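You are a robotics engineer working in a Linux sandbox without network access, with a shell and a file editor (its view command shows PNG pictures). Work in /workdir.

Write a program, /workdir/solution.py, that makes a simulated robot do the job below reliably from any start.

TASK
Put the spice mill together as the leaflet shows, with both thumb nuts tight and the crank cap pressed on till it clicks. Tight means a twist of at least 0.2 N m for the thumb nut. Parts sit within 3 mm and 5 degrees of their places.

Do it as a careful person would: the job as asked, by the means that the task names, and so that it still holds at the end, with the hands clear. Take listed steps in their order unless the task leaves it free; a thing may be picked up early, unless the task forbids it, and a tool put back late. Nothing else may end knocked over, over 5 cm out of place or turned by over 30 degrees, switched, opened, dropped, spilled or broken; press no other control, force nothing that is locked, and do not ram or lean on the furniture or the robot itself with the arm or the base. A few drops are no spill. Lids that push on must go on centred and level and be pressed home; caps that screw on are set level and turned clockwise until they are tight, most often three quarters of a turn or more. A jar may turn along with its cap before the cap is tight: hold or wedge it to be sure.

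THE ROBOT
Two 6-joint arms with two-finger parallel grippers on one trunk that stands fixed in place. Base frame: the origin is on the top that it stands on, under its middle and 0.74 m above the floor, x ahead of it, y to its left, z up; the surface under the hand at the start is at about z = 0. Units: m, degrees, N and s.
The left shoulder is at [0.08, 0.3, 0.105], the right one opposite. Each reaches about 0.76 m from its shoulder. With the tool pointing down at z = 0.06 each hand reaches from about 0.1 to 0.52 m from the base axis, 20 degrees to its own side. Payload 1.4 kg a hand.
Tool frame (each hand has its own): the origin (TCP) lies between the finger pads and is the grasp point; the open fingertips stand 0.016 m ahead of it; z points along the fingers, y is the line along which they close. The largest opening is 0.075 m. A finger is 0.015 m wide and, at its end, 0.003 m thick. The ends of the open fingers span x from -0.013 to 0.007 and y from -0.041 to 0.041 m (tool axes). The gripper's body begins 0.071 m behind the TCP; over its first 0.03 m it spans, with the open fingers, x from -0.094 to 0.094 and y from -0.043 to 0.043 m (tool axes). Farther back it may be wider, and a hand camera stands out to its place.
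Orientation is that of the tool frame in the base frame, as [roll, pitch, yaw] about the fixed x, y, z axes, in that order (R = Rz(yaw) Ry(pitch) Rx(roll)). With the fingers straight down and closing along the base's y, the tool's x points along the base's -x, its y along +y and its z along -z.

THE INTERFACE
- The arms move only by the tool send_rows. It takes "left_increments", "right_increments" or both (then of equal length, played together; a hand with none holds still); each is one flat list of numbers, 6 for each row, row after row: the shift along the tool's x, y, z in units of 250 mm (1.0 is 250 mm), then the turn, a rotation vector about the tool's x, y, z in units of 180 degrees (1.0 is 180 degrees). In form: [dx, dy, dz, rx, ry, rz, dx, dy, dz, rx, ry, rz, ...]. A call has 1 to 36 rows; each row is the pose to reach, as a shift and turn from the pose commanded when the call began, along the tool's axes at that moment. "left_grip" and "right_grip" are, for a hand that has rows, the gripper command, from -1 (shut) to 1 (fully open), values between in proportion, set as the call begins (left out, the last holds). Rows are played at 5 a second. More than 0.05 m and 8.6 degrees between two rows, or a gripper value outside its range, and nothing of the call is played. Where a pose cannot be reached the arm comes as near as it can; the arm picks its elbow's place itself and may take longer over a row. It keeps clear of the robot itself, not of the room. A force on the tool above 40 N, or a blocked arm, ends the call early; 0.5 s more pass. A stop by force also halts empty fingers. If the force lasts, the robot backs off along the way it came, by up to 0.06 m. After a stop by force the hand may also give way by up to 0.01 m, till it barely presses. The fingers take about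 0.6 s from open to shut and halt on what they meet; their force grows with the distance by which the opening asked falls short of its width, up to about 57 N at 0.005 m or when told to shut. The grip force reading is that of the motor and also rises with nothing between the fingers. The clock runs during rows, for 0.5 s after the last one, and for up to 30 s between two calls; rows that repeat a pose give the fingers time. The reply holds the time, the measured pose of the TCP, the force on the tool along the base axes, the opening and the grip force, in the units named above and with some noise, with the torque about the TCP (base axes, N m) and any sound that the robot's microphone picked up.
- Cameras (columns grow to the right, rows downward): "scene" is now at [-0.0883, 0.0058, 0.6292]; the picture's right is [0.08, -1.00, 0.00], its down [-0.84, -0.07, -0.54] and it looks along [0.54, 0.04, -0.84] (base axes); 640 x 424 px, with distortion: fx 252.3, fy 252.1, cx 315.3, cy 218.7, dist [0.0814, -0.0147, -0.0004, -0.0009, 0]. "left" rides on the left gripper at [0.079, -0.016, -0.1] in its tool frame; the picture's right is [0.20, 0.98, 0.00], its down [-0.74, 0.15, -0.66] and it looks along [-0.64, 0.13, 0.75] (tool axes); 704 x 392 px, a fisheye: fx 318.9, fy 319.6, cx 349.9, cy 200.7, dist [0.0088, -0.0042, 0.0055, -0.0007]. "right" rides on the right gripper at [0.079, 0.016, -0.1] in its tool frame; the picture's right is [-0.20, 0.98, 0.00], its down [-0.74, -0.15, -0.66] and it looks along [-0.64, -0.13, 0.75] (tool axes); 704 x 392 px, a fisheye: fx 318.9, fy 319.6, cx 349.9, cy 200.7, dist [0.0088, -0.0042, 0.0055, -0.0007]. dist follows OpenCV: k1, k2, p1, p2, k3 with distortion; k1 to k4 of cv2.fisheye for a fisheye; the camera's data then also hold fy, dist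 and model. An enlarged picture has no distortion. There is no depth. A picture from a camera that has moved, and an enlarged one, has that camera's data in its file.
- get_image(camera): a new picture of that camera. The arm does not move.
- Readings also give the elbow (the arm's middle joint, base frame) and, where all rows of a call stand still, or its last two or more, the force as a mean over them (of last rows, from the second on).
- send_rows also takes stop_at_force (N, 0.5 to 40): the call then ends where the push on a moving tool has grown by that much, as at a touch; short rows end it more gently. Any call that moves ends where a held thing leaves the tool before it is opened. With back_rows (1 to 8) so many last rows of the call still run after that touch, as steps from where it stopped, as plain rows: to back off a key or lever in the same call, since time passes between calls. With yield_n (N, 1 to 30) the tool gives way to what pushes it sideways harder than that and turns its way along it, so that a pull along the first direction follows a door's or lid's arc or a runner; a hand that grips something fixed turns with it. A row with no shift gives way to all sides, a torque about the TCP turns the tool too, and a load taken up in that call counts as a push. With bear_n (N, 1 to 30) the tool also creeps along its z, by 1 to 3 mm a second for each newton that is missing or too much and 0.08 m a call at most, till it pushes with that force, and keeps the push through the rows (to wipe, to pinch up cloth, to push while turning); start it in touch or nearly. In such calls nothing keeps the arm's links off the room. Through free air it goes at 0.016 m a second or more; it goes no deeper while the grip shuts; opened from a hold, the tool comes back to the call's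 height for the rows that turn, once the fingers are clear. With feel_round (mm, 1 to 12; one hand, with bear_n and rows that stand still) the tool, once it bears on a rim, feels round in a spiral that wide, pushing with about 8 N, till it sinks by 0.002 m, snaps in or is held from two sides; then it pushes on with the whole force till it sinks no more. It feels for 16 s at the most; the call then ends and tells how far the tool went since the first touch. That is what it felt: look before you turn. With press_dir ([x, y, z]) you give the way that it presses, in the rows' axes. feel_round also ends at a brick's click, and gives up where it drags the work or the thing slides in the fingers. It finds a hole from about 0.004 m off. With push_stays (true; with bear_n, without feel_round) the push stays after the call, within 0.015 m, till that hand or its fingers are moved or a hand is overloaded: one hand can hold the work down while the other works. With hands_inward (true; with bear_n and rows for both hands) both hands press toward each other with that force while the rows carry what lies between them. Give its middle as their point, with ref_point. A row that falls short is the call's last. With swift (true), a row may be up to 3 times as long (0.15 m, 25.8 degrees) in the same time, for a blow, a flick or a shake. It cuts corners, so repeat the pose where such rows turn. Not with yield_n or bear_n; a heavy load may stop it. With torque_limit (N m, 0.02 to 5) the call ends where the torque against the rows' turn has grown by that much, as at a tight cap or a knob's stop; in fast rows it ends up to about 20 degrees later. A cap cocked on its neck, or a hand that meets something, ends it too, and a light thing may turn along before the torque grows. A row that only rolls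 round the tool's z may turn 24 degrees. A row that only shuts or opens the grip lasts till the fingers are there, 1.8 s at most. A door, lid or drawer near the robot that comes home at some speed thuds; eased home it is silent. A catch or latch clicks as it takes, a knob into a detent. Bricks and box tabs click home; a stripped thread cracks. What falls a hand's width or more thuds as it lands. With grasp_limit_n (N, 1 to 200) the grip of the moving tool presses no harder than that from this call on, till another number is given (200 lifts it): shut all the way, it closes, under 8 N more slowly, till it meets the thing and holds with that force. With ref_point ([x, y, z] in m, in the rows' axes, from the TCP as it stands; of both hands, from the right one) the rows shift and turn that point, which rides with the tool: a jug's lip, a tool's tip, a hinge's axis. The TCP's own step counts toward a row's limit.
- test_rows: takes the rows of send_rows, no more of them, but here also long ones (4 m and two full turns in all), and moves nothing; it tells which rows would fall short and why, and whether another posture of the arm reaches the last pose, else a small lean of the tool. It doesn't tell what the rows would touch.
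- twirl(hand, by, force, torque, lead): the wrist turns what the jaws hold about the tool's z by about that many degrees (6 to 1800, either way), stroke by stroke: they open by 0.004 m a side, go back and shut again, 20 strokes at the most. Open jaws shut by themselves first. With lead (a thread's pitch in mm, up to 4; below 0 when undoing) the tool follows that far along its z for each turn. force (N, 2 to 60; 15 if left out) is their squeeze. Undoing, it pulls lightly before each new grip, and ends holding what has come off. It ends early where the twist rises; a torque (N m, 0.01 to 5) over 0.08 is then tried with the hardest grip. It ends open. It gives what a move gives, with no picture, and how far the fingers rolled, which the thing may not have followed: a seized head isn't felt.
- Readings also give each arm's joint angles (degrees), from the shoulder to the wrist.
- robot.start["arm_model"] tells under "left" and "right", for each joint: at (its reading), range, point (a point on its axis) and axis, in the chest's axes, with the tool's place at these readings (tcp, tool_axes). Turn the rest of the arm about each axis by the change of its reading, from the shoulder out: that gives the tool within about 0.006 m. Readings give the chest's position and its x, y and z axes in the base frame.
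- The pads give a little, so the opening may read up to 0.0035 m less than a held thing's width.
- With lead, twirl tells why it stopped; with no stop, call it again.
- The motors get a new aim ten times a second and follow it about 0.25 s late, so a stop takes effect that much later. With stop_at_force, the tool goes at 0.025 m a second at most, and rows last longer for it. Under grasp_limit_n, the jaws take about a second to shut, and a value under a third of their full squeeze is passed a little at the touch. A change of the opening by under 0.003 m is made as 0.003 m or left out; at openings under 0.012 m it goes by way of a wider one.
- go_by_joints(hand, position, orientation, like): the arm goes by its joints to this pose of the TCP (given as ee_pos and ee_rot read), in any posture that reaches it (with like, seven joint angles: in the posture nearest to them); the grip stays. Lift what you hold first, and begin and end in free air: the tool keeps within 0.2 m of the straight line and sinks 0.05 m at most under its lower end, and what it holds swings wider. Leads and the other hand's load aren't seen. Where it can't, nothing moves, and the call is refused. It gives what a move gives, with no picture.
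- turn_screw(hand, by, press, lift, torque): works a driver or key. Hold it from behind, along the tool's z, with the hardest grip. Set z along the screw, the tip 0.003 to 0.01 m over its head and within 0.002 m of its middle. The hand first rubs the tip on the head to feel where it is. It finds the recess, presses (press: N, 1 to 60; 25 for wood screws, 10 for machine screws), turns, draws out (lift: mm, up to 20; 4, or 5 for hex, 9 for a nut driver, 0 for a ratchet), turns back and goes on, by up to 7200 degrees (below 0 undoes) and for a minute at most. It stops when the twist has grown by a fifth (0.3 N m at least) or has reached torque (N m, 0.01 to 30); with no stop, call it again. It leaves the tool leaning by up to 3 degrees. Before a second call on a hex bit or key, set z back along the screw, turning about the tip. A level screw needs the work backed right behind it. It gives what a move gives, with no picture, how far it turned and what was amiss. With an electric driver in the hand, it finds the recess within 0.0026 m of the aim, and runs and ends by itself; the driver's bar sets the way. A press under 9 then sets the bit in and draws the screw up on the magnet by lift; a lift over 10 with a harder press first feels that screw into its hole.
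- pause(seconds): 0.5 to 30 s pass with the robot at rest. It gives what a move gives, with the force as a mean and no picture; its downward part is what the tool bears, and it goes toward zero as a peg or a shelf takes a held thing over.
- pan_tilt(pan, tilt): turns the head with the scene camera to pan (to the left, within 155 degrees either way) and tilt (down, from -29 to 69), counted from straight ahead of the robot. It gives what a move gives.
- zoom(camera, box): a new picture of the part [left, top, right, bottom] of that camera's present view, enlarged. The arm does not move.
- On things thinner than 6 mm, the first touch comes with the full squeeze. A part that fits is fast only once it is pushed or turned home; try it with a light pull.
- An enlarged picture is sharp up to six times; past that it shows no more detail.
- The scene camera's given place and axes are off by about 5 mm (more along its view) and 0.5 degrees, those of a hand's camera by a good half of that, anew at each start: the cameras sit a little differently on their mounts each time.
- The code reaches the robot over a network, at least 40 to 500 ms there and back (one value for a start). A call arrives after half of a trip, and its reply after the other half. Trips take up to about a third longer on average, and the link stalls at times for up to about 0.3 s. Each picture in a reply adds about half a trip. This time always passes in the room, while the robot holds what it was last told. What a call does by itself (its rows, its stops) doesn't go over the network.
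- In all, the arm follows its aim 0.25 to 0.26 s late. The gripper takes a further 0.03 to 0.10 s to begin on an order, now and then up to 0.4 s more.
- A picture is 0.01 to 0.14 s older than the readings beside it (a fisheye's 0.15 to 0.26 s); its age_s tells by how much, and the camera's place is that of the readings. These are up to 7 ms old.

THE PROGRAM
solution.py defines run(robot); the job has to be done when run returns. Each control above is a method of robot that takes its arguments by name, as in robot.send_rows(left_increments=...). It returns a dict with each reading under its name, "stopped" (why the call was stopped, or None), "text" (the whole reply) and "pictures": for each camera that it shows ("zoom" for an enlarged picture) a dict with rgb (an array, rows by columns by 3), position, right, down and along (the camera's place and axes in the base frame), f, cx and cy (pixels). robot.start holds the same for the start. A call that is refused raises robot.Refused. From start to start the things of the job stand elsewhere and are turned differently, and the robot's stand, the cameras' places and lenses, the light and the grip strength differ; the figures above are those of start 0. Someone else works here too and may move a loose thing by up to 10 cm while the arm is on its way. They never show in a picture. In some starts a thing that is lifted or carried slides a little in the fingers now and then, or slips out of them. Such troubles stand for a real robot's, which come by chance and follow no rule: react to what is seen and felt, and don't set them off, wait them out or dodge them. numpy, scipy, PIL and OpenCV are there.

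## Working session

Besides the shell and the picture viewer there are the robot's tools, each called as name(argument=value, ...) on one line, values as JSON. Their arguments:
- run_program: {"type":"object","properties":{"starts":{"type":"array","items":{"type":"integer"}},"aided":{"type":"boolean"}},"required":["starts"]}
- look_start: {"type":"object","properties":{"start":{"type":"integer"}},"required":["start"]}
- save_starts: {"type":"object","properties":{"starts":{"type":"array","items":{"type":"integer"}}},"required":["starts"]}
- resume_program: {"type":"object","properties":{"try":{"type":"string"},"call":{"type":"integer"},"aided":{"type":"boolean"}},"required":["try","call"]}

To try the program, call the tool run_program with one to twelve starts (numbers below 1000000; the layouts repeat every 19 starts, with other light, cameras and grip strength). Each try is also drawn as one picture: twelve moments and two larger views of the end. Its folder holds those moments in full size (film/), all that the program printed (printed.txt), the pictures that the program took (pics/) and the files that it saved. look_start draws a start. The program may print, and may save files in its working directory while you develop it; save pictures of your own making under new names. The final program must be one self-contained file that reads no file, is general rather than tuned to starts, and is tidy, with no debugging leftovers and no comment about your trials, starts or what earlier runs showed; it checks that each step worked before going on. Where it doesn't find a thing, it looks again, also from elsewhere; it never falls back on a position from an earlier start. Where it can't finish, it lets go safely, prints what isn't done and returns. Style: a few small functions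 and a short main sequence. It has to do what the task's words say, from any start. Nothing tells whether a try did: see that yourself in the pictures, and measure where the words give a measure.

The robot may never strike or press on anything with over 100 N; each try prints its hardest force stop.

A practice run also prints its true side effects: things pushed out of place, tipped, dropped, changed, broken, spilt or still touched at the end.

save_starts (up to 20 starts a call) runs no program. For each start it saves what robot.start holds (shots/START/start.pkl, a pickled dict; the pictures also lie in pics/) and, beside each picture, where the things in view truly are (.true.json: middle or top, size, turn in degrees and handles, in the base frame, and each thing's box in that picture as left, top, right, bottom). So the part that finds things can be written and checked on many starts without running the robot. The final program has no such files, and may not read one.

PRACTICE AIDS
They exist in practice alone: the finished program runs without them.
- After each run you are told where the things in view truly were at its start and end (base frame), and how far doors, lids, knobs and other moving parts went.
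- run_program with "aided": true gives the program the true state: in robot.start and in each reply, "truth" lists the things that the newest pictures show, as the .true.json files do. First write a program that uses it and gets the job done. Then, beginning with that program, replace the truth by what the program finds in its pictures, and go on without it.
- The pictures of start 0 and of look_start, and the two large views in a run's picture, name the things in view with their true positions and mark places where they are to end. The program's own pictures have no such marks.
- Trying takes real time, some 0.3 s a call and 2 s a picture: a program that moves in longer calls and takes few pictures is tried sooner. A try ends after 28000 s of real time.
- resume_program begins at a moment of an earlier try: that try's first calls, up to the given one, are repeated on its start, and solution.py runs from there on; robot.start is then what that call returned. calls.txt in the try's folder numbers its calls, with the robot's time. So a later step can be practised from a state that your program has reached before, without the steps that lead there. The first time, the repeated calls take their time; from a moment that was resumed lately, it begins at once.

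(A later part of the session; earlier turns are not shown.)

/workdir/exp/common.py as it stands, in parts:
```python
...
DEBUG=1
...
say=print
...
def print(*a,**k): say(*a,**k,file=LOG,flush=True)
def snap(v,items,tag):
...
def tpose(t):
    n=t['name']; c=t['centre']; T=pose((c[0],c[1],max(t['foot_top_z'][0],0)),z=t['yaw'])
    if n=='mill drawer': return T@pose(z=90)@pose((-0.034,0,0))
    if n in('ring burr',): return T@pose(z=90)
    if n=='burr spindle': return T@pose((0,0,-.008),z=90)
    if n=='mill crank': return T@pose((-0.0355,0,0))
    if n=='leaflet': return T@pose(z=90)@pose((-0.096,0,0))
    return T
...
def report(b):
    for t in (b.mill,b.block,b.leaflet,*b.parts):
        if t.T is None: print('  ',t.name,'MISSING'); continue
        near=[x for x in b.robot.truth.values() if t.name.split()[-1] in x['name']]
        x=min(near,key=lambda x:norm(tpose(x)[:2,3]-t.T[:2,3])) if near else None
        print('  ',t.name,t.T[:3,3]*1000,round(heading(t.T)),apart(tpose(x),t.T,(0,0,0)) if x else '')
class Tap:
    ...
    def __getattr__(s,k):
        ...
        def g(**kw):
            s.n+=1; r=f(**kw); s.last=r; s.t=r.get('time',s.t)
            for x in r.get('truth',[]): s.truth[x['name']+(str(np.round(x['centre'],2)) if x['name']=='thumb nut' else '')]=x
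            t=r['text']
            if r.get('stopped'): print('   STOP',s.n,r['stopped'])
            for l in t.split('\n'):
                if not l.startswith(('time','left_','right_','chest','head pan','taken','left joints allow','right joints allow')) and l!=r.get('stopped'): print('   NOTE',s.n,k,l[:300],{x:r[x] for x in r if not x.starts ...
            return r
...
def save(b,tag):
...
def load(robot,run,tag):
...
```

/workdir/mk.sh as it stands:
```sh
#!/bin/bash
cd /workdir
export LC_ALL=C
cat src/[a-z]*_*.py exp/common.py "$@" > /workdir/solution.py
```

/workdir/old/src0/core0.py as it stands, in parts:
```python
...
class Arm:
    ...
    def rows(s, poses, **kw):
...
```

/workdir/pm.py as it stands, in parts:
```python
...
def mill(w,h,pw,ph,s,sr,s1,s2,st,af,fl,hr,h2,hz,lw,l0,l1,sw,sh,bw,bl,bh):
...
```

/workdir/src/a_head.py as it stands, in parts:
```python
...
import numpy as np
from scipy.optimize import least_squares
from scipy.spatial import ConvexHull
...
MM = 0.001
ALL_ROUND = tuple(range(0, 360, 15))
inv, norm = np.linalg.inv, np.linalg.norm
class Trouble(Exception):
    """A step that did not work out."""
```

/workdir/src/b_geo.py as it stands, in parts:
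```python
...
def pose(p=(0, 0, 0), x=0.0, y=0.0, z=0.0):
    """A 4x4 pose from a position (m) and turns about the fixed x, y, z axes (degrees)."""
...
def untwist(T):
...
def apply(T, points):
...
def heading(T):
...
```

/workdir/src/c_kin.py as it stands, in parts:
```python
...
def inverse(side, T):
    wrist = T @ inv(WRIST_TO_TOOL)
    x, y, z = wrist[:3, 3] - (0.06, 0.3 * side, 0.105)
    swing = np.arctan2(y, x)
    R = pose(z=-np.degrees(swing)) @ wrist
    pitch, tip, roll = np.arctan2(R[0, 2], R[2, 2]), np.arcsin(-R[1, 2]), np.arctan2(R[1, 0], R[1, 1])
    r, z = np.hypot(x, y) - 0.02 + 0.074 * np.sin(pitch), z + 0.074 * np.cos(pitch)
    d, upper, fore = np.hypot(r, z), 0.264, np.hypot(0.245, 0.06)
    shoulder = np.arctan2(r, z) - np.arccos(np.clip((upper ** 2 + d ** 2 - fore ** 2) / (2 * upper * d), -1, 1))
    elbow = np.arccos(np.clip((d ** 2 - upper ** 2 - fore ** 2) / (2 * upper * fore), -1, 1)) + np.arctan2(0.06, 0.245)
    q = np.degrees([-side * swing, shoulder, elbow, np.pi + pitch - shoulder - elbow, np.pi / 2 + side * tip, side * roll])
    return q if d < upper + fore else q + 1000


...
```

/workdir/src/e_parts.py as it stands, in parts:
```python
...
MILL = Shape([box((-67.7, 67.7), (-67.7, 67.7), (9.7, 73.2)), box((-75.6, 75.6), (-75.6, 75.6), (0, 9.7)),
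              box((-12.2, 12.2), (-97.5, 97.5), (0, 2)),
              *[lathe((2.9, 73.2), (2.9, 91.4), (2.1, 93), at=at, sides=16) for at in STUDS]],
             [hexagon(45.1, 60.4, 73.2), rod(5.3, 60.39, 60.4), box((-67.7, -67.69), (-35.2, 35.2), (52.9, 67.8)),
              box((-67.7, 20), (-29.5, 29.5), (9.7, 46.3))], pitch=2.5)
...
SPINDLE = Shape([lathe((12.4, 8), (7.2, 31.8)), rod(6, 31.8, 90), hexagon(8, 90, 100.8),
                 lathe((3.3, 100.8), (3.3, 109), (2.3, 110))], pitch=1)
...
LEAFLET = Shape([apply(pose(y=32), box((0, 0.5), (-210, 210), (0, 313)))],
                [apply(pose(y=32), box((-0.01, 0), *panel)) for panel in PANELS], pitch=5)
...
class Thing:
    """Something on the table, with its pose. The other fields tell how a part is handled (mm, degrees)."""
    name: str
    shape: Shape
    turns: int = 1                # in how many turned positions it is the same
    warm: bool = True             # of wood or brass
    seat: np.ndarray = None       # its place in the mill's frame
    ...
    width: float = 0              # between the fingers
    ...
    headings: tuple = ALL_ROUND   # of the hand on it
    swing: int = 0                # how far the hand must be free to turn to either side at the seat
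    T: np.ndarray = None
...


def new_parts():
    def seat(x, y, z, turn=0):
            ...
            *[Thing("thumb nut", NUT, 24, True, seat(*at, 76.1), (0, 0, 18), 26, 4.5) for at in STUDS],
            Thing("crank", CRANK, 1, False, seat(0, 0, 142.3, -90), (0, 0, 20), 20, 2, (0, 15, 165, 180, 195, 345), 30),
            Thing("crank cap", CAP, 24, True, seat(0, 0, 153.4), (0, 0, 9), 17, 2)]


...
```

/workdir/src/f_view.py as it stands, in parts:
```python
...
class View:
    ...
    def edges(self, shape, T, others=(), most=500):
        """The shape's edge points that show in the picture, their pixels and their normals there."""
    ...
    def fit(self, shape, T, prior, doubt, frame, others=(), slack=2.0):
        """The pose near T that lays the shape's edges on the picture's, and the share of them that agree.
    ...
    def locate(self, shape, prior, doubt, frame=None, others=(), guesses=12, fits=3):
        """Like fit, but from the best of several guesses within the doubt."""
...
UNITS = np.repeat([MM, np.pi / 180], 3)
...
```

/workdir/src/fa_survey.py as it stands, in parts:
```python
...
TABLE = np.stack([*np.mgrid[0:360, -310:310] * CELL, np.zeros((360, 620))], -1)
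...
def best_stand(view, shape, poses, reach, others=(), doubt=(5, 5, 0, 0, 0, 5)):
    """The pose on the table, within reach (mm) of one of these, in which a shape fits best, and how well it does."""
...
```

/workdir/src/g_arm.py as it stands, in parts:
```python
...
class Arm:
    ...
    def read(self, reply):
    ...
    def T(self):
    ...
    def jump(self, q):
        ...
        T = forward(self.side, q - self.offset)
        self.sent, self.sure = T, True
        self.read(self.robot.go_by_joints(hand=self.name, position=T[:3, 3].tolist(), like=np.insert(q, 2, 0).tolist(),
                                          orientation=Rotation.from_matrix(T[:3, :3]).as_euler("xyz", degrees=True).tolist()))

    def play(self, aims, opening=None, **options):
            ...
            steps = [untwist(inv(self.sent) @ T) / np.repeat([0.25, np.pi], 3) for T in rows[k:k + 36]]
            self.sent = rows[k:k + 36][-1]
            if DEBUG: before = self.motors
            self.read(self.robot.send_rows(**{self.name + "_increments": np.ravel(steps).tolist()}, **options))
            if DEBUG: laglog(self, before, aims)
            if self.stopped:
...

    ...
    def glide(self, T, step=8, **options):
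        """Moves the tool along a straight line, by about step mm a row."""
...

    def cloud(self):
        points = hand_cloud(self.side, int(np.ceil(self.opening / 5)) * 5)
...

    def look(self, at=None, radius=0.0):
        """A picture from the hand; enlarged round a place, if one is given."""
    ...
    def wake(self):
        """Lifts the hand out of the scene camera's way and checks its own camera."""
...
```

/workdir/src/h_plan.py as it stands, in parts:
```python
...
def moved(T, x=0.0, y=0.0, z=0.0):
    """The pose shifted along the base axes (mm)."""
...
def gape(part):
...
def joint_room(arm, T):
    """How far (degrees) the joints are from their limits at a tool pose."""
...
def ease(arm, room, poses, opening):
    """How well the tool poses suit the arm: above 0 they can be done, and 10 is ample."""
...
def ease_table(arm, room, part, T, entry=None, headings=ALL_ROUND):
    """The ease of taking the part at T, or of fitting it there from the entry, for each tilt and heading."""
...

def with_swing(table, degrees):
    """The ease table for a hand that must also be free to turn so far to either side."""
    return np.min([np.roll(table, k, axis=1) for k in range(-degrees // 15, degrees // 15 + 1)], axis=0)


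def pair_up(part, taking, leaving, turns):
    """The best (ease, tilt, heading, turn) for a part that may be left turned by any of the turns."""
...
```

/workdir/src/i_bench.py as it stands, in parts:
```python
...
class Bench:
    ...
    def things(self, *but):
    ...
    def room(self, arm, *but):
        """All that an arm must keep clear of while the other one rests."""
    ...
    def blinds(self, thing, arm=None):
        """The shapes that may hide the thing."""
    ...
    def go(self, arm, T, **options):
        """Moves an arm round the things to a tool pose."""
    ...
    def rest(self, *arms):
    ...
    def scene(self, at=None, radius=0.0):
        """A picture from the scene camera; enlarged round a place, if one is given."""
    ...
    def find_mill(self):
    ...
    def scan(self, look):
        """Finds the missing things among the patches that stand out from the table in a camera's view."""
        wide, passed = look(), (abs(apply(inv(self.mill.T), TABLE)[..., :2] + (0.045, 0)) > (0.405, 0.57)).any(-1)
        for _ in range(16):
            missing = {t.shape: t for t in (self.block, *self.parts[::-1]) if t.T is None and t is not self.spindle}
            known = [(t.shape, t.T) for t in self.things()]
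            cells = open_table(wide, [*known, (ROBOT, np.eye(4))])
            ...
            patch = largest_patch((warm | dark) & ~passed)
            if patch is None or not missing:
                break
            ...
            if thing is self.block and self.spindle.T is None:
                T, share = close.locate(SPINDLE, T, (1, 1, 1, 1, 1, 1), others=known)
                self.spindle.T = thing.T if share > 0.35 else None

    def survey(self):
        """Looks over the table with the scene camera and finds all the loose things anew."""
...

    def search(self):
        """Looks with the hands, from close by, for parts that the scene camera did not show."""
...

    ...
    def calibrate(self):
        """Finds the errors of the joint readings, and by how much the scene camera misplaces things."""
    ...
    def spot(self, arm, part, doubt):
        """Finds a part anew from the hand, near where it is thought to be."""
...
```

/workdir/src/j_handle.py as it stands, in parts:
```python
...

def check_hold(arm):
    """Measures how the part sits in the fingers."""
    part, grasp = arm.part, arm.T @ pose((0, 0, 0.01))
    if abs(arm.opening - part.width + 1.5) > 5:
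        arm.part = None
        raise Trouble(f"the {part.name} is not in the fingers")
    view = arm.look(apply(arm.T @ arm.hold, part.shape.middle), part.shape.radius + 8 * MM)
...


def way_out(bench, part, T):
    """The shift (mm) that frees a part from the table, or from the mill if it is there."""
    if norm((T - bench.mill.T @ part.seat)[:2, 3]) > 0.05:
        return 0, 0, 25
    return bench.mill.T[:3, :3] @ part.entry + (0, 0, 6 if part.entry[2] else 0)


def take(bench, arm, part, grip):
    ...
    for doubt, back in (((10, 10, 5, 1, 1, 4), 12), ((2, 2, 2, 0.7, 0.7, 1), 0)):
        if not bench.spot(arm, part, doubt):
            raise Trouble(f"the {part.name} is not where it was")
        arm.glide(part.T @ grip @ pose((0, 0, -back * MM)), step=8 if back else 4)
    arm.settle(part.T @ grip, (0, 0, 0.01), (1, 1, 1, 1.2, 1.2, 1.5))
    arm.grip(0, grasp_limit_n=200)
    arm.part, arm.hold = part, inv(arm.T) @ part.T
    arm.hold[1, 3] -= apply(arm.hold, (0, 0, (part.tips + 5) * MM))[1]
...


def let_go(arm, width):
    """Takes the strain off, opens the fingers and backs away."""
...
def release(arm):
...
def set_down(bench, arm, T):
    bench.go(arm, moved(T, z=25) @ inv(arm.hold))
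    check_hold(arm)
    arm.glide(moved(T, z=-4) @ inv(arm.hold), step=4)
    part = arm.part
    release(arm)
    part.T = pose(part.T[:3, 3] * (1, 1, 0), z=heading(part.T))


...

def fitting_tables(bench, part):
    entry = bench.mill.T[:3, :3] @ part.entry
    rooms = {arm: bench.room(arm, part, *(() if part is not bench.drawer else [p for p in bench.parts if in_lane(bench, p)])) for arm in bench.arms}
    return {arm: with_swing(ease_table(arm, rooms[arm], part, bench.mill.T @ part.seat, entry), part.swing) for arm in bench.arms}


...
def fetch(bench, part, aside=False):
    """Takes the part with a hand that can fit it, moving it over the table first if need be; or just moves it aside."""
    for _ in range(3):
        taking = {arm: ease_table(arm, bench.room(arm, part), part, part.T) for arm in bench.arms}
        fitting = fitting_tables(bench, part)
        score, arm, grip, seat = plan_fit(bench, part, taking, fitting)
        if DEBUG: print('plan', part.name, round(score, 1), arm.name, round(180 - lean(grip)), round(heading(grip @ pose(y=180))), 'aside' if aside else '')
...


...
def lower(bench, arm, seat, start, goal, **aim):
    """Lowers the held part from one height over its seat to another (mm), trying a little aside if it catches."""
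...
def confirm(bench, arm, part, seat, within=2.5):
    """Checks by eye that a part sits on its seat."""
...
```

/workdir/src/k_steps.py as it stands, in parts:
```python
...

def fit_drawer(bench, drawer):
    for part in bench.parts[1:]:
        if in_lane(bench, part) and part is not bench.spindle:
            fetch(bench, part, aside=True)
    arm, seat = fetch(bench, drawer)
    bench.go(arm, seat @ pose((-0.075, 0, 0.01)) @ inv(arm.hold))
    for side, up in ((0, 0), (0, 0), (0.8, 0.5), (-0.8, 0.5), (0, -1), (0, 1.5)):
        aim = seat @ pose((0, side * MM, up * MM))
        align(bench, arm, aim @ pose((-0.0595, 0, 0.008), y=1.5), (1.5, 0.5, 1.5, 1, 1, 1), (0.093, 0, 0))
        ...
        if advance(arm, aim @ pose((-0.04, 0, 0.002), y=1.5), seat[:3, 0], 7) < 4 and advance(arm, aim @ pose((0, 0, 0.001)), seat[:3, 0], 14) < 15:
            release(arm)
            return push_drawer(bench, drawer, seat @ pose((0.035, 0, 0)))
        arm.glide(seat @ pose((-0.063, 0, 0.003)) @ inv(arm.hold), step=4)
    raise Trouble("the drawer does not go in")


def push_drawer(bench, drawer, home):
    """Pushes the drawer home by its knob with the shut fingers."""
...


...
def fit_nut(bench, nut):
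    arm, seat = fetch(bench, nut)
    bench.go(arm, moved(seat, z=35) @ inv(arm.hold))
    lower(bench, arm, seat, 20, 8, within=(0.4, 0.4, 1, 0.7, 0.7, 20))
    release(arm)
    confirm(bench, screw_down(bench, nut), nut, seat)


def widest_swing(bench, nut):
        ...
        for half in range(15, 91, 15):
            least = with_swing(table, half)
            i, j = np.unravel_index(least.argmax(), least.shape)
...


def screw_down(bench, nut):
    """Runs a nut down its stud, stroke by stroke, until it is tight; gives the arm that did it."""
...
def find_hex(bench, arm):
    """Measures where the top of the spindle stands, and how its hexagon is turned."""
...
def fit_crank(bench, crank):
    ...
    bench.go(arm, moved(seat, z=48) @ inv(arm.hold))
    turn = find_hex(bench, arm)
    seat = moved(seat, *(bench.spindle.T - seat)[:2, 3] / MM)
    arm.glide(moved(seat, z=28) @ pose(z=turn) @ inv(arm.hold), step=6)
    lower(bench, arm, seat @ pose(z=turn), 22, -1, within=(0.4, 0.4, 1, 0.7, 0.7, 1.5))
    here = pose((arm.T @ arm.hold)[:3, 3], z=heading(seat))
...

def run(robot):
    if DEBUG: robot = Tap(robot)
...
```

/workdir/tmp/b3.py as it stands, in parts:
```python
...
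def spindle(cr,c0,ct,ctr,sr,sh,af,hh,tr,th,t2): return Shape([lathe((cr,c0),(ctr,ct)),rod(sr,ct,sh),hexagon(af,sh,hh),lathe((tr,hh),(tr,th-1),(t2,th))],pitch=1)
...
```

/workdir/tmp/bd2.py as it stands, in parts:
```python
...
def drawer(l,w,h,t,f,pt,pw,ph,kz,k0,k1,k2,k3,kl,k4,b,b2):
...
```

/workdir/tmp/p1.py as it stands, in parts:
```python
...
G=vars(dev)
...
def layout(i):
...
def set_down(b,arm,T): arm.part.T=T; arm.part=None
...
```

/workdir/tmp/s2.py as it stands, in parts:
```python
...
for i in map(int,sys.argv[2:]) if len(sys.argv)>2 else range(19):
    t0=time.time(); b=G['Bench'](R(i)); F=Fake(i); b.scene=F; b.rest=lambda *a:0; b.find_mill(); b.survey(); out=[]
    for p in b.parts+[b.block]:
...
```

View /workdir/runs/034_start3/film.png

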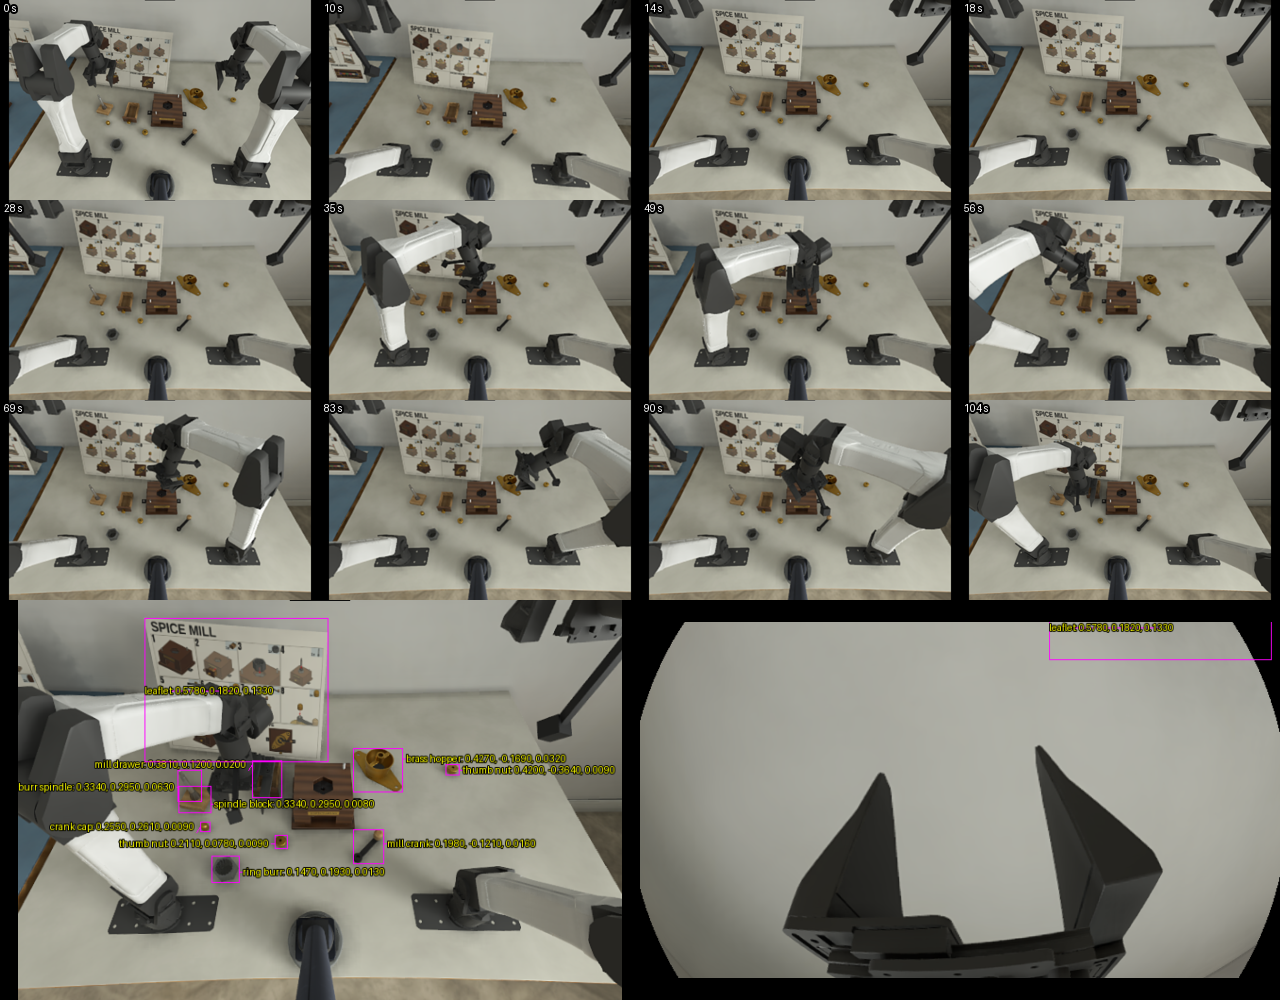

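```bash
cd /workdir && cat > tmp/p2.py <<'E'
import sys; sys.path.insert(0,'/workdir/tmp')
from p1 import *
for i in (0,7,10,3,2):
    b=layout(i)
    for p in b.parts[:6]: p.T=b.mill.T@p.seat@pose((0.035*(p is b.drawer),0,0)); p.fitted=True
    c=b.crank; seat=b.mill.T@c.seat
    print('layout',i)
    for arm in b.arms:
        t=G['ease_table'](arm,b.room(arm,c),c,seat,np.array(c.entry))
        print(arm.name); print(t[:,[21,22,23,0,1,2,3, 9,10,11,12,13,14,15]].clip(-20,20).round(0).astype(int))
    if i==0:
      for h in (-15,0,15,30,45):
        for tilt in (0,8,16,24): print(h,tilt,inverse(1,G['moved'](seat,z=28)@G['grip_on'](c,h,tilt)))
import pickle
print({k:(v['range'] if 'range' in v else v) for k,v in enumerate(pickle.load(open('/workdir/shots/0/start.pkl','rb'))['arm_model']['left']['joints'])})
E
python3 tmp/p2.py
```

```text
layout 0
left
[[ -5  -5  -5  -5  -6  -6  -6  -5  -5  -5  -5  -7 -20 -20]
 [-10  -8  -5  -3  -2   1   2  -4  -6  -8 -10 -12 -20 -20]
 [-15 -11  -6  -1   5   5   6  -2  -7 -12 -16 -20 -20 -20]
 [-20 -15  -8   1   4   5   5  -1  -9 -16 -20 -20 -20 -20]
 [-20 -20 -10   2   3   4   4   0 -12 -20 -20 -20 -20 -20]
 [-20 -20 -13   2   2   3   3  -1 -16 -20 -20 -20 -20 -20]
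 [-20 -20 -18   1   1   2   2  -3 -20 -20 -20 -20 -20 -20]]
right
[[-20 -20 -20 -20 -20 -20 -20 -20 -20 -20 -20 -20 -20 -20]
 [-20 -20 -20 -20 -20 -20 -20 -20 -20 -20 -20 -20 -20 -20]
 [-20 -20 -20 -20 -20 -20 -20 -20 -20 -20 -20 -20 -20 -20]
 [-20 -20 -20 -20 -20 -20 -20 -20 -20 -20 -20 -20 -20 -20]
 [-20 -20 -20 -20 -20 -20 -20 -20 -20 -20 -20 -20 -20 -20]
 [-20 -20 -20 -20 -20 -20 -20   3   3   3   3 -20 -20 -20]
 [-20 -20 -20 -20 -20 -20 -20   2   2   2   2   2 -20 -20]]
-15 0 [ 32.26   8.01  81.6   90.39  90.   -73.24]
-15 8 [ 27.6    6.4   82.23  89.68  82.18 -77.78]
-15 16 [ 22.71   5.43  82.97  89.54  74.13 -82.49]
-15 24 [ 17.75   5.14  83.79  90.07  66.02 -87.54]
0 0 [ 31.42  10.33  78.87  90.79  90.   -59.07]
0 8 [ 27.31   6.8   81.81  87.76  82.87 -62.96]
0 16 [ 22.82   3.77  84.86  85.15  75.23 -66.87]
0 24 [ 18.04   1.33  87.98  83.04  67.18 -70.91]
15 0 [ 30.19  12.38  76.39  91.23  90.   -45.31]
15 8 [ 26.82   7.16  81.44  86.1   84.   -48.39]
15 16 [ 23.02   2.3   86.58  81.22  77.37 -51.38]
15 24 [ 18.81  -2.11  91.74  76.63  70.13 -54.26]
30 0 [ 28.65  14.03  74.33  91.64  90.   -31.84]
30 8 [ 26.18   7.45  81.16  84.78  85.5  -34.05]
30 16 [ 23.31   1.11  87.97  78.04  80.41 -36.1 ]
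30 24 [ 20.03  -4.91  94.78  71.42  74.69 -37.93]
45 0 [ 26.91  15.17  72.88  91.95  90.   -18.59]
45 8 [ 25.42   7.65  80.96  83.87  87.26 -19.89]
45 16 [ 23.67   0.3   88.95  75.85  84.12 -21.05]
45 24 [ 21.62  -6.86  96.87  67.83  80.52 -22.02]
layout 7
left
[[-20 -20  -7  -6  -6  -6  -7  -9  -8  -8  -7  -7  -6  -6]
 [-20 -20 -13 -11  -9  -7  -5   0  -1  -3  -5  -7  -9 -11]
 [-20 -20 -20 -17 -13  -8  -3   6   5   4  -3  -7 -12 -17]
 [-20 -20 -20 -20 -17 -10  -1   5   5   4   0  -9 -17 -20]
 [-20 -20 -20 -20 -20 -12   1   4   4   3   2 -11 -20 -20]
 [-20 -20 -20 -20 -20 -15   1   3   3   2   2 -14 -20 -20]
 [-20 -20 -20 -20 -20 -20   1   2   2   1   1 -18 -20 -20]]
right
[[-20 -20 -20 -20 -20 -20 -20 -20 -20 -20 -20 -20 -20 -20]
 [-20 -20 -20 -20 -20 -20 -20 -20 -20 -20 -20 -20 -20 -20]
 [-20 -20 -20 -20 -20 -20 -20 -20 -20 -20 -20 -20 -20 -20]
 [-20 -20 -20 -20 -20 -20 -20 -20 -20 -20 -20 -20 -20 -20]
 [-20 -20 -20 -20 -20 -20 -20 -20 -20 -20 -20 -20 -20 -20]
 [-20 -20 -20 -20 -20 -20 -20 -20 -20 -20   3   3 -20 -20]
 [-20 -20 -20 -20 -20 -20 -20 -20 -20   2   2   2   2   2]]
layout 10
left
[[ -9 -10 -11 -12 -12 -13 -13  -8  -7  -7 -20 -20 -20 -20]
 [ -9  -7  -5  -4  -3  -2  -2 -11 -13 -15 -20 -20 -20 -20]
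 [-10  -5   1   6   5   6   6 -14 -19 -20 -20 -20 -20 -20]
 [-11  -2   4   5   4   5   5 -19 -20 -20 -20 -20 -20 -20]
 [-13   0   3   4   4   4   4 -20 -20 -20 -20 -20 -20 -20]
 [-16   2   2   3   3   3   3 -20 -20 -20 -20 -20 -20 -20]
 [-20   1   1   2   2   2   2 -20 -20 -20 -20 -20 -20 -20]]
right
[[-20 -20 -20 -20 -13 -11 -13 -20 -20 -20 -20 -20 -19 -16]
 [-20 -20 -20 -20 -20 -19 -18  -9  -9 -10 -10 -11 -13 -15]
 [-20 -20 -20 -20 -20 -20 -20   6   6   5   2  -3  -8 -14]
 [-20 -20 -20 -20 -20 -20 -20   5   5   5   5   4  -4 -13]
 [-20 -20 -20 -20 -20 -20 -20   4   4   4   4   3   3 -13]
 [-20 -20 -20 -20 -20 -20 -20   3   3   3   3   2   3 -14]
 [-20 -20 -20 -20 -20 -20 -20   2   2   2   2   1   1 -15]]
layout 3
left
[[-20 -20 -20 -20 -20 -20 -20 -18 -15 -13 -20 -20 -20 -20]
 [-20 -19 -18 -17 -17 -16 -16 -20 -20 -20 -20 -20 -20 -20]
 [-20 -14  -8  -3   1   3   3 -20 -20 -20 -20 -20 -20 -20]
 [-20 -10   1   5   4   5   5 -20 -20 -20 -20 -20 -20 -20]
 [-20  -6   3   4   4   4   4 -20 -20 -20 -20 -20 -20 -20]
 [-20  -3   2   3   3   3   3 -20 -20 -20 -20 -20 -20 -20]
 [-20   0   1   2   2   2   2 -20 -20 -20 -20 -20 -20 -20]]
right
[[-20 -20 -20 -18 -10 -11 -12 -20 -20 -20 -20 -17 -15 -13]
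 [-20 -20 -20 -20 -18 -17 -15  -7  -7  -8  -9 -11 -12 -14]
 [-20 -20 -20 -20 -20 -20 -18   6   6   5   0  -5 -10 -16]
 [-20 -20 -20 -20 -20 -20 -20   5   5   4   5   2  -8 -18]
 [-20 -20 -20 -20 -20 -20 -20   4   4   4   4   3  -7 -20]
 [-20 -20 -20 -20 -20 -20 -20   3   3   3   3   2  -7 -20]
 [-20 -20 -20 -20 -20 -20 -20   2   2   2   2   1  -7 -20]]
layout 2
left
[[-20 -20 -20 -20 -20 -20 -20 -20 -20 -20 -20 -20 -20 -20]
 [-20 -20 -20 -20 -20 -20 -20 -20 -20 -20 -20 -20 -20 -20]
 [-20 -20 -20 -20 -20 -20 -20 -20 -20 -20 -20 -20 -20 -20]
 [-20 -20 -20 -20 -20 -20 -20 -20 -20 -20 -20 -20 -20 -20]
 [-20 -20 -20   4   4   4   4 -20 -20 -20 -20 -20 -20 -20]
 [-20 -20   2   3   3   3   3 -20 -20 -20 -20 -20 -20 -20]
 [-20  -7   1   2   2   2   2 -20 -20 -20 -20 -20 -20 -20]]
right
[[-20 -20 -19  -6  -6  -7  -7 -10 -10  -9  -8  -8  -7  -6]
 [-20 -20 -20 -13 -11  -9  -7   0  -1  -2  -4  -6  -8 -10]
 [-20 -20 -20 -20 -17 -12  -7   6   5   5   1  -5  -9 -14]
 [-20 -20 -20 -20 -20 -15  -8   5   5   4   4  -4 -12 -19]
 [-20 -20 -20 -20 -20 -20  -9   4   4   3   4  -3 -15 -20]
 [-20 -20 -20 -20 -20 -20 -11   3   3   2   3  -3 -18 -20]
 [-20 -20 -20 -20 -20 -20 -14   2   2   1   2  -5 -20 -20]]Traceback (most recent call last):
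  File "/workdir/tmp/p2.py", line 15, in <module>
    print({k:(v['range'] if 'range' in v else v) for k,v in enumerate(pickle.load(open('/workdir/shots/0/start.pkl','rb'))['arm_model']['left']['joints'])})
                                                                      ~~~~~~~~~~~~~~~~~~~~~~~~~~~~~~~~~~~~~~~~~~~~~~~~~~~~~~~~~~~~~~~~~~~~~~~~~^^^^^^^^^^
KeyError: 'joints'
```

```bash
cd /workdir && python3 - <<'E'
def sub(f,a,b):
    s=open(f).read(); assert s.count(a)==1,(f,a,s.count(a)); open(f,'w').write(s.replace(a,b))
sub('exp/common.py',"T@pose((0,0,-.008),z=90)","T@pose(z=90)")
sub('exp/common.py',"and l!=r.get('stopped'):","and l!=r.get('stopped') and 'f, cx and cy' not in l:")
sub('exp/common.py',"if t.name.split()[-1] in x['name']]","if t.name.split()[-1] in x['name'] and t.name!='mill' and (t.name!='crank' or 'cap' not in x['name'])]")
sub('src/a_head.py',"from scipy.optimize","from scipy.ndimage import grey_erosion, grey_opening\nfrom scipy.optimize")
sub('src/c_kin.py','''    q = np.degrees([-side * swing, shoulder, elbow, np.pi + pitch - shoulder - elbow, np.pi / 2 + side * tip, side * roll])
    return q if d < upper + fore else q + 1000
''','''    return np.degrees([-side * swing, shoulder, elbow, np.pi + pitch - shoulder - elbow, np.pi / 2 + side * tip, side * roll])
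''')
sub('src/g_arm.py','''        self.sent, self.sure = T, True
        self.read(self.robot.go_by_joints(hand=self.name, position=T[:3, 3].tolist(), like=np.insert(q, 2, 0).tolist(),
                                          orientation=Rotation.from_matrix(T[:3, :3]).as_euler("xyz", degrees=True).tolist()))
''','''        reply = self.robot.go_by_joints(hand=self.name, position=T[:3, 3].tolist(), like=np.insert(q, 2, 0).tolist(),
                                        orientation=Rotation.from_matrix(T[:3, :3]).as_euler("xyz", degrees=True).tolist())
        self.sent, self.sure = T, True
        self.read(reply)
''')
sub('src/g_arm.py','''            self.sent = rows[k:k + 36][-1]
            if DEBUG: before = self.motors
            self.read(self.robot.send_rows(**{self.name + "_increments": np.ravel(steps).tolist()}, **options))
''','''            reply = self.robot.send_rows(**{self.name + "_increments": np.ravel(steps).tolist()}, **options)
            self.sent = rows[k:k + 36][-1]
            if DEBUG: before = self.motors
            self.read(reply)
''')
sub('src/h_plan.py','''def with_swing(table, degrees):
    """The ease table for a hand that must also be free to turn so far to either side."""
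    return np.min([np.roll(table, k, axis=1) for k in range(-degrees // 15, degrees // 15 + 1)], axis=0)


''','')
sub('src/k_steps.py',"least = with_swing(table, half)",'least = grey_erosion(table, (1, half * 2 // 15 + 1), mode="wrap")')
sub('src/j_handle.py',"return {arm: with_swing(ease_table(arm, rooms[arm], part, bench.mill.T @ part.seat, entry), part.swing) for arm in bench.arms}",
 'tables = {arm: ease_table(arm, rooms[arm], part, bench.mill.T @ part.seat, entry) for arm in bench.arms}\n    return {arm: grey_opening(table, (1, part.swing // 15 + 1), mode="wrap") for arm, table in tables.items()}')
sub('src/e_parts.py',"how far the hand must be free to turn to either side at the seat","how far the hand must be free to turn at the seat")
sub('src/e_parts.py',"195, 345), 30)","195, 345), 60)")
sub('src/k_steps.py','''    turn = find_hex(bench, arm)
''','''    turn = find_hex(bench, arm)
    turn = max((turn, turn - np.copysign(60, turn)),
               key=lambda a: min(4, joint_room(arm, moved(seat, z=28) @ pose(z=a) @ inv(arm.hold))) - 0.02 * abs(a))
''')
sub('src/i_bench.py','''                T, share = close.locate(SPINDLE, T, (1, 1, 1, 1, 1, 1), others=known)
                self.spindle.T = thing.T if share > 0.35 else None
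''','''                share = close.locate(SPINDLE, moved(T, z=8), (1, 1, 1, 1, 1, 1), others=known)[1]
                if DEBUG: print('  spindle', share)
                self.spindle.T = moved(T, z=8) if share > 0.35 else None
''')
s=open('src/i_bench.py').read()
a=s.index('    def survey(self):'); b=s.index('    def search(self):')
s=s[:a]+'''    def find_leaflet(self):
        poses = [self.mill.T @ pose((0.17, y, 0), z=turn) for y in (-0.3, -0.1, 0.1, 0.3) for turn in range(-21, 22, 3)]
        T, share = best_stand(self.scene(), LEAFLET, poses, 130, [(MILL, self.mill.T)], (10, 10, 3, 0.5, 0.5, 3))
        if DEBUG: print('leaflet', share, T[:2, 3], heading(T))
        self.leaflet.T = T if share > 0.42 else None

    def on_mill(self, T):
        return T is not None and (abs(apply(inv(self.mill.T), T[:3, 3])[:2]) < 0.075).all() and T[2, 3] > 5 * MM

    def survey(self):
        """Looks over the table with the scene camera, and finds anew all that is no longer where it was."""
        self.rest(*self.arms)
        view = self.scene()
        for thing in self.things(self.mill, self.leaflet, self.spindle):
            if thing.fitted or self.on_mill(thing.T):
                continue
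            others = self.blinds(thing)
            shown = len(view.edges(thing.shape, thing.T, others)[0]) / (1 + len(view.edges(thing.shape, thing.T)[0]))
            share = view.fit(thing.shape, thing.T, thing.T, (4, 4, 0, 0, 0, 2), thing.T, others, slack=5)[1]
            if DEBUG: print(f'  check {thing.name} shown {shown:.2f} share {share:.2f}')
            if shown > 0.5 and share < 0.55:
                thing.T = None
        if self.spindle in self.things() and not self.on_mill(self.spindle.T) and self.block.T is None:
            self.spindle.T = None
        if self.spindle.T is None:
            self.block.T = None
        self.scan(self.scene)

'''+s[b:]
s=s.replace('''        wide, passed = look(), (abs(apply(inv(self.mill.T), TABLE)[..., :2] + (0.045, 0)) > (0.405, 0.57)).any(-1)
        for _ in range(16):
            missing = {t.shape: t for t in (self.block, *self.parts[::-1]) if t.T is None and t is not self.spindle}
            known''','''        wide, passed = None, (abs(apply(inv(self.mill.T), TABLE)[..., :2] + (0.045, 0)) > (0.405, 0.57)).any(-1)
        for _ in range(16):
            missing = {t.shape: t for t in (self.block, *self.parts[::-1]) if t.T is None and t is not self.spindle}
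            if not missing:
                break
            wide = wide or look()
            known''').replace("if patch is None or not missing:","if patch is None:")
open('src/i_bench.py','w').write(s)
sub('src/j_handle.py','''        if not bench.spot(arm, part, doubt):
            raise Trouble(f"the {part.name} is not where it was")
''','''        if not bench.spot(arm, part, doubt):
            arm.glide(arm.T @ pose((0, 0, -30 * MM)))
            bench.rest(arm)
            part.T = None
            raise Trouble(f"the {part.name} is not where it was")
''')
sub('src/j_handle.py','''    if abs(arm.opening - part.width + 1.5) > 5:
        arm.part = None
        raise''','''    if not arm.holds():
        raise''')
sub('src/g_arm.py','''    def cloud(self):''','''    def holds(self):
        return self.part is not None and abs(self.opening - self.part.width + 1.5) < 5

    def cloud(self):''')
sub('src/j_handle.py','''    """Takes the part with a hand that can fit it, moving it over the table first if need be; or just moves it aside."""
    for _ in range(3):
''','''    """Takes the part with a hand that can fit it, moving it over the table first if need be; or just moves it aside."""
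    if part.T is None:
        raise Trouble(f"the {part.name} is not to be found")
    for _ in range(3):
''')
sub('src/j_handle.py','''def fitting_tables(''','''def free_hands(bench):
    """After a mishap: puts back on the table a part that is still held, and forgets the place of one that is lost."""
    for arm in bench.arms:
        part = arm.part
        if arm.holds():
            arm.glide(moved(arm.T, *way_out(bench, part, arm.T @ arm.hold)), step=5)
            room, places = bench.room(arm), [pose(place, z=turn) @ pose(part.shape.middle * (-1, -1, 0))
                                             for place in free_places(bench, part) for turn in ALL_ROUND[::2]]
            places = [moved(bench.block.T, z=8) @ pose(z=turn) for turn in ALL_ROUND] if part is bench.spindle else places
            set_down(bench, arm, max(places, key=lambda T: ease(arm, room, [T @ inv(arm.hold)], gape(part))))
        elif part:
            part.T, arm.part = None, None
            let_go(arm, part.width)


def fitting_tables(''')
sub('src/j_handle.py','''    bench.go(arm, moved(T, z=25) @ inv(arm.hold))
    check_hold(arm)
    arm.glide(moved(T, z=-4)''','''    bench.go(arm, moved(T, z=25) @ inv(arm.hold))
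    measure_hold(arm)
    arm.glide(moved(T, z=-4)''')
s=open('src/j_handle.py').read()
a=s.index('def check_hold'); b=s.index('def way_out')
s=s[:a]+'''def measure_hold(arm):
    """Measures how the part sits in the fingers; tells whether that was plain to see."""
    part, grasp = arm.part, arm.T @ pose((0, 0, 0.01))
    if not arm.holds():
        raise Trouble(f"the {part.name} is not in the fingers")
    view = arm.look(apply(arm.T @ arm.hold, part.shape.middle), part.shape.radius + 8 * MM)
    T, share = view.locate(part.shape, arm.T @ arm.hold, (1.5, 0.5, 1.5, 0.7, 1.5, 0.7), grasp)
    if share < 0.62:
        slid = view.locate(part.shape, arm.T @ arm.hold, (5, 0.7, 5, 3, 12, 8), grasp, guesses=100, fits=6)
        T, share = slid if slid[1] > share + 0.05 else (T, share)
    if DEBUG: print(f'  hold {part.name} {arm.opening:.1f} {share:.2f}', untwist(inv(arm.T) @ T @ inv(arm.hold)) / UNITS, snap(view, [(part.shape, T, ())], 'hold'))
    if share > 0.45:
        arm.hold = inv(arm.T) @ T
    return share > 0.45


def check_hold(arm):
    if not measure_hold(arm):
        raise Trouble(f"the {arm.part.name} sits askew in the fingers")


'''+s[b:]
s=s.replace('''    if norm((T - bench.mill.T @ part.seat)[:2, 3]) > 0.05:
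        return 0, 0, 25
    return bench.mill.T[:3, :3] @ part.entry + (0, 0, 6 if part.entry[2] else 0)
''','''    off = apply(inv(bench.mill.T), T[:3, 3]) / MM - part.seat[:3, 3] / MM
    if part is bench.drawer and off[0] > -70 and abs(off[1]) < 15 and off[0] < 40:
        return bench.mill.T[:3, :3] @ (-72 - off[0], 0, 0)
    return 0, 0, max(0, part.entry[2] + 6 - off[2]) if bench.on_mill(T) else 25
''')
s=s.replace("    part.T = pose(part.T[:3, 3] * (1, 1, 0), z=heading(part.T))","    part.T = pose((*part.T[:2, 3], T[2, 3]), z=heading(part.T))")
open('src/j_handle.py','w').write(s)
sub('src/k_steps.py','''def fit_drawer(bench, drawer):
''','''def fit_drawer(bench, drawer):
    if not bench.on_mill(drawer.T):
        slide_in(bench, drawer)
    push_home(bench, drawer, bench.mill.T @ drawer.seat @ pose((0.035, 0, 0)))


def slide_in(bench, drawer):
''')
sub('src/k_steps.py','''            release(arm)
            return push_drawer(bench, drawer, seat @ pose((0.035, 0, 0)))
''','''            return release(arm)
''')
sub('src/k_steps.py','def push_drawer(','def push_home(')
sub('src/k_steps.py','''    arm, seat = fetch(bench, nut)
    bench.go(arm, moved(seat, z=35) @ inv(arm.hold))
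    lower(bench, arm, seat, 20, 8, within=(0.4, 0.4, 1, 0.7, 0.7, 20))
    release(arm)
    confirm(bench, screw_down(bench, nut), nut, seat)
''','''    if not bench.on_mill(nut.T):
        arm, seat = fetch(bench, nut)
        bench.go(arm, moved(seat, z=35) @ inv(arm.hold))
        lower(bench, arm, seat, 20, 8, within=(0.4, 0.4, 1, 0.7, 0.7, 20))
        release(arm)
    confirm(bench, screw_down(bench, nut), nut, bench.mill.T @ nut.seat)
''')
s=open('src/k_steps.py').read()
a=s.index('def run(robot):')
s=s[:a]+'''def install(bench, part, step):
    """Does one step; after a mishap it frees the hands, looks again and starts the step anew."""
    for _ in range(6):
        try:
            free_hands(bench)
            bench.survey()
            bench.search()
            step(bench, part)
            part.fitted = True
            if DEBUG: save(bench, str(bench.parts.index(part)))
            return
        except (Trouble, bench.robot.Refused) as trouble:
            print(f"Fitting the {part.name}: {trouble}.")
            if DEBUG: say(bench.robot.n, part.name, trouble)
    raise Trouble(f"the {part.name} could not be fitted")


def run(robot):
    if DEBUG: robot = Tap(robot)
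    bench = Bench(robot)
    for arm in bench.arms:
        arm.wake()
    bench.find_mill()
    bench.find_leaflet()
    bench.survey()
    bench.calibrate()
    if DEBUG: report(bench); save(bench, 'wake')
    go_on(bench)


def go_on(bench):
    steps = (fit_drawer, fit_ring, fit_spindle, fit_hopper, fit_nut, fit_nut, fit_crank, fit_cap)
    for part, step in zip(bench.parts, steps):
        if not part.fitted:
            install(bench, part, step)
    bench.rest(*bench.arms)
'''
open('src/k_steps.py','w').write(s)
E
sed -i 's/b.find_mill(); b.survey()/b.find_mill(); b.find_leaflet(); b.survey()/' tmp/s2.py
./mk.sh; python3 tmp/s2.py 1 3 | tail -30; python3 tmp/p1.py 0 7| grep -E "layout|crank"
```

```text
mill 0.7712900551291394 [ 0.32 -0.02] 0.47948911437250585
leaflet 0.5980881265925506 [0.46 0.2 ] -5.380606613991177
  patch [ 0.43 -0.17] 2610 hopper 
  patch [0.31 0.16] 1782 drawer 
  patch [0.33 0.3 ] 856 block 
  spindle 0.7305359686071387
  patch [0.14 0.2 ] 525 ring burr 
  patch [ 0.19 -0.12] 356 crank 
  patch [ 0.42 -0.36] 194 thumb nut 
  patch [0.21 0.08] 162 thumb nut 
  patch [0.25 0.26] 88 crank cap 
3 9 9.8 True []
== layout 0 [0.33 0.18]
plan crank 3.3 left 16 15 
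plan crank cap 2.6 left 24 -15 
== layout 7 [0.36 0.18]
plan crank 1.8 left 16 165 
plan crank cap 5.8 left 16 15 
```

run_program(starts=[3], aided=true)

```text
start 3: the program crashed; ended at 2253 s after 1036 calls; force stops 0; side effects: none; picture: runs/035_start3/film.png
truly, at the start (base frame, m): mill drawer middle [0.306, 0.155, 0.02], turned -95.0 degrees; ring burr middle [0.147, 0.193, 0.013], turned -107.0 degrees; burr spindle middle [0.334, 0.295, 0.063], turned -103.0 degrees; brass hopper middle [0.427, -0.169, 0.032], turned 39.0 degrees; mill crank middle [0.198, -0.121, 0.016], turned -44.0 degrees; thumb nut middle [0.211, 0.078, 0.009], turned 63.0 degrees; thumb nut middle [0.42, -0.364, 0.009], turned -179.0 degrees; crank cap middle [0.255, 0.261, 0.009], turned 131.0 degrees; spindle block middle [0.334, 0.295, 0.008], turned -103.0 degrees; leaflet middle [0.578, 0.182, 0.133], turned -97.0 degrees
truly, at the end (base frame, m): mill drawer middle [0.29, -0.02, 0.029], turned -90.0 degrees; ring burr middle [0.325, -0.021, 0.073], turned -90.0 degrees; burr spindle middle [0.324, -0.02, 0.107], turned 49.0 degrees; brass hopper middle [0.324, -0.02, 0.106], turned 135.0 degrees; mill crank middle [0.287, -0.013, 0.155], turned 169.0 degrees; thumb nut middle [0.274, 0.031, 0.086], turned -46.0 degrees; thumb nut middle [0.376, -0.071, 0.086], turned -148.0 degrees; crank cap middle [0.255, 0.261, 0.009], turned 131.0 degrees; spindle block middle [0.333, 0.295, 0.008], turned -103.0 degrees; leaflet middle [0.578, 0.182, 0.133], turned -97.0 degrees
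651 crank the crank is not on its seat
831 crank the crank does not go in
976 crank the crank is not on its seat
982 crank the crank is not where it was
1009 crank the right arm was stopped on its way: right hand out of reach, approached as far as the arm can
1036 crank the right arm was stopped on its way: right hand out of reach, approached as far as the arm can
Traceback (most recent call last):
  File "solution.py", line 1364, in run
    go_on(bench)
    ~~~~~^^^^^^^
  File "solution.py", line 1371, in go_on
    install(bench, part, step)
    ~~~~~~~^^^^^^^^^^^^^^^^^^^
  File "solution.py", line 1351, in install
    raise Trouble(f"the {part.name} could not be fitted")
<run_path>.Trouble: the crank could not be fitted
```

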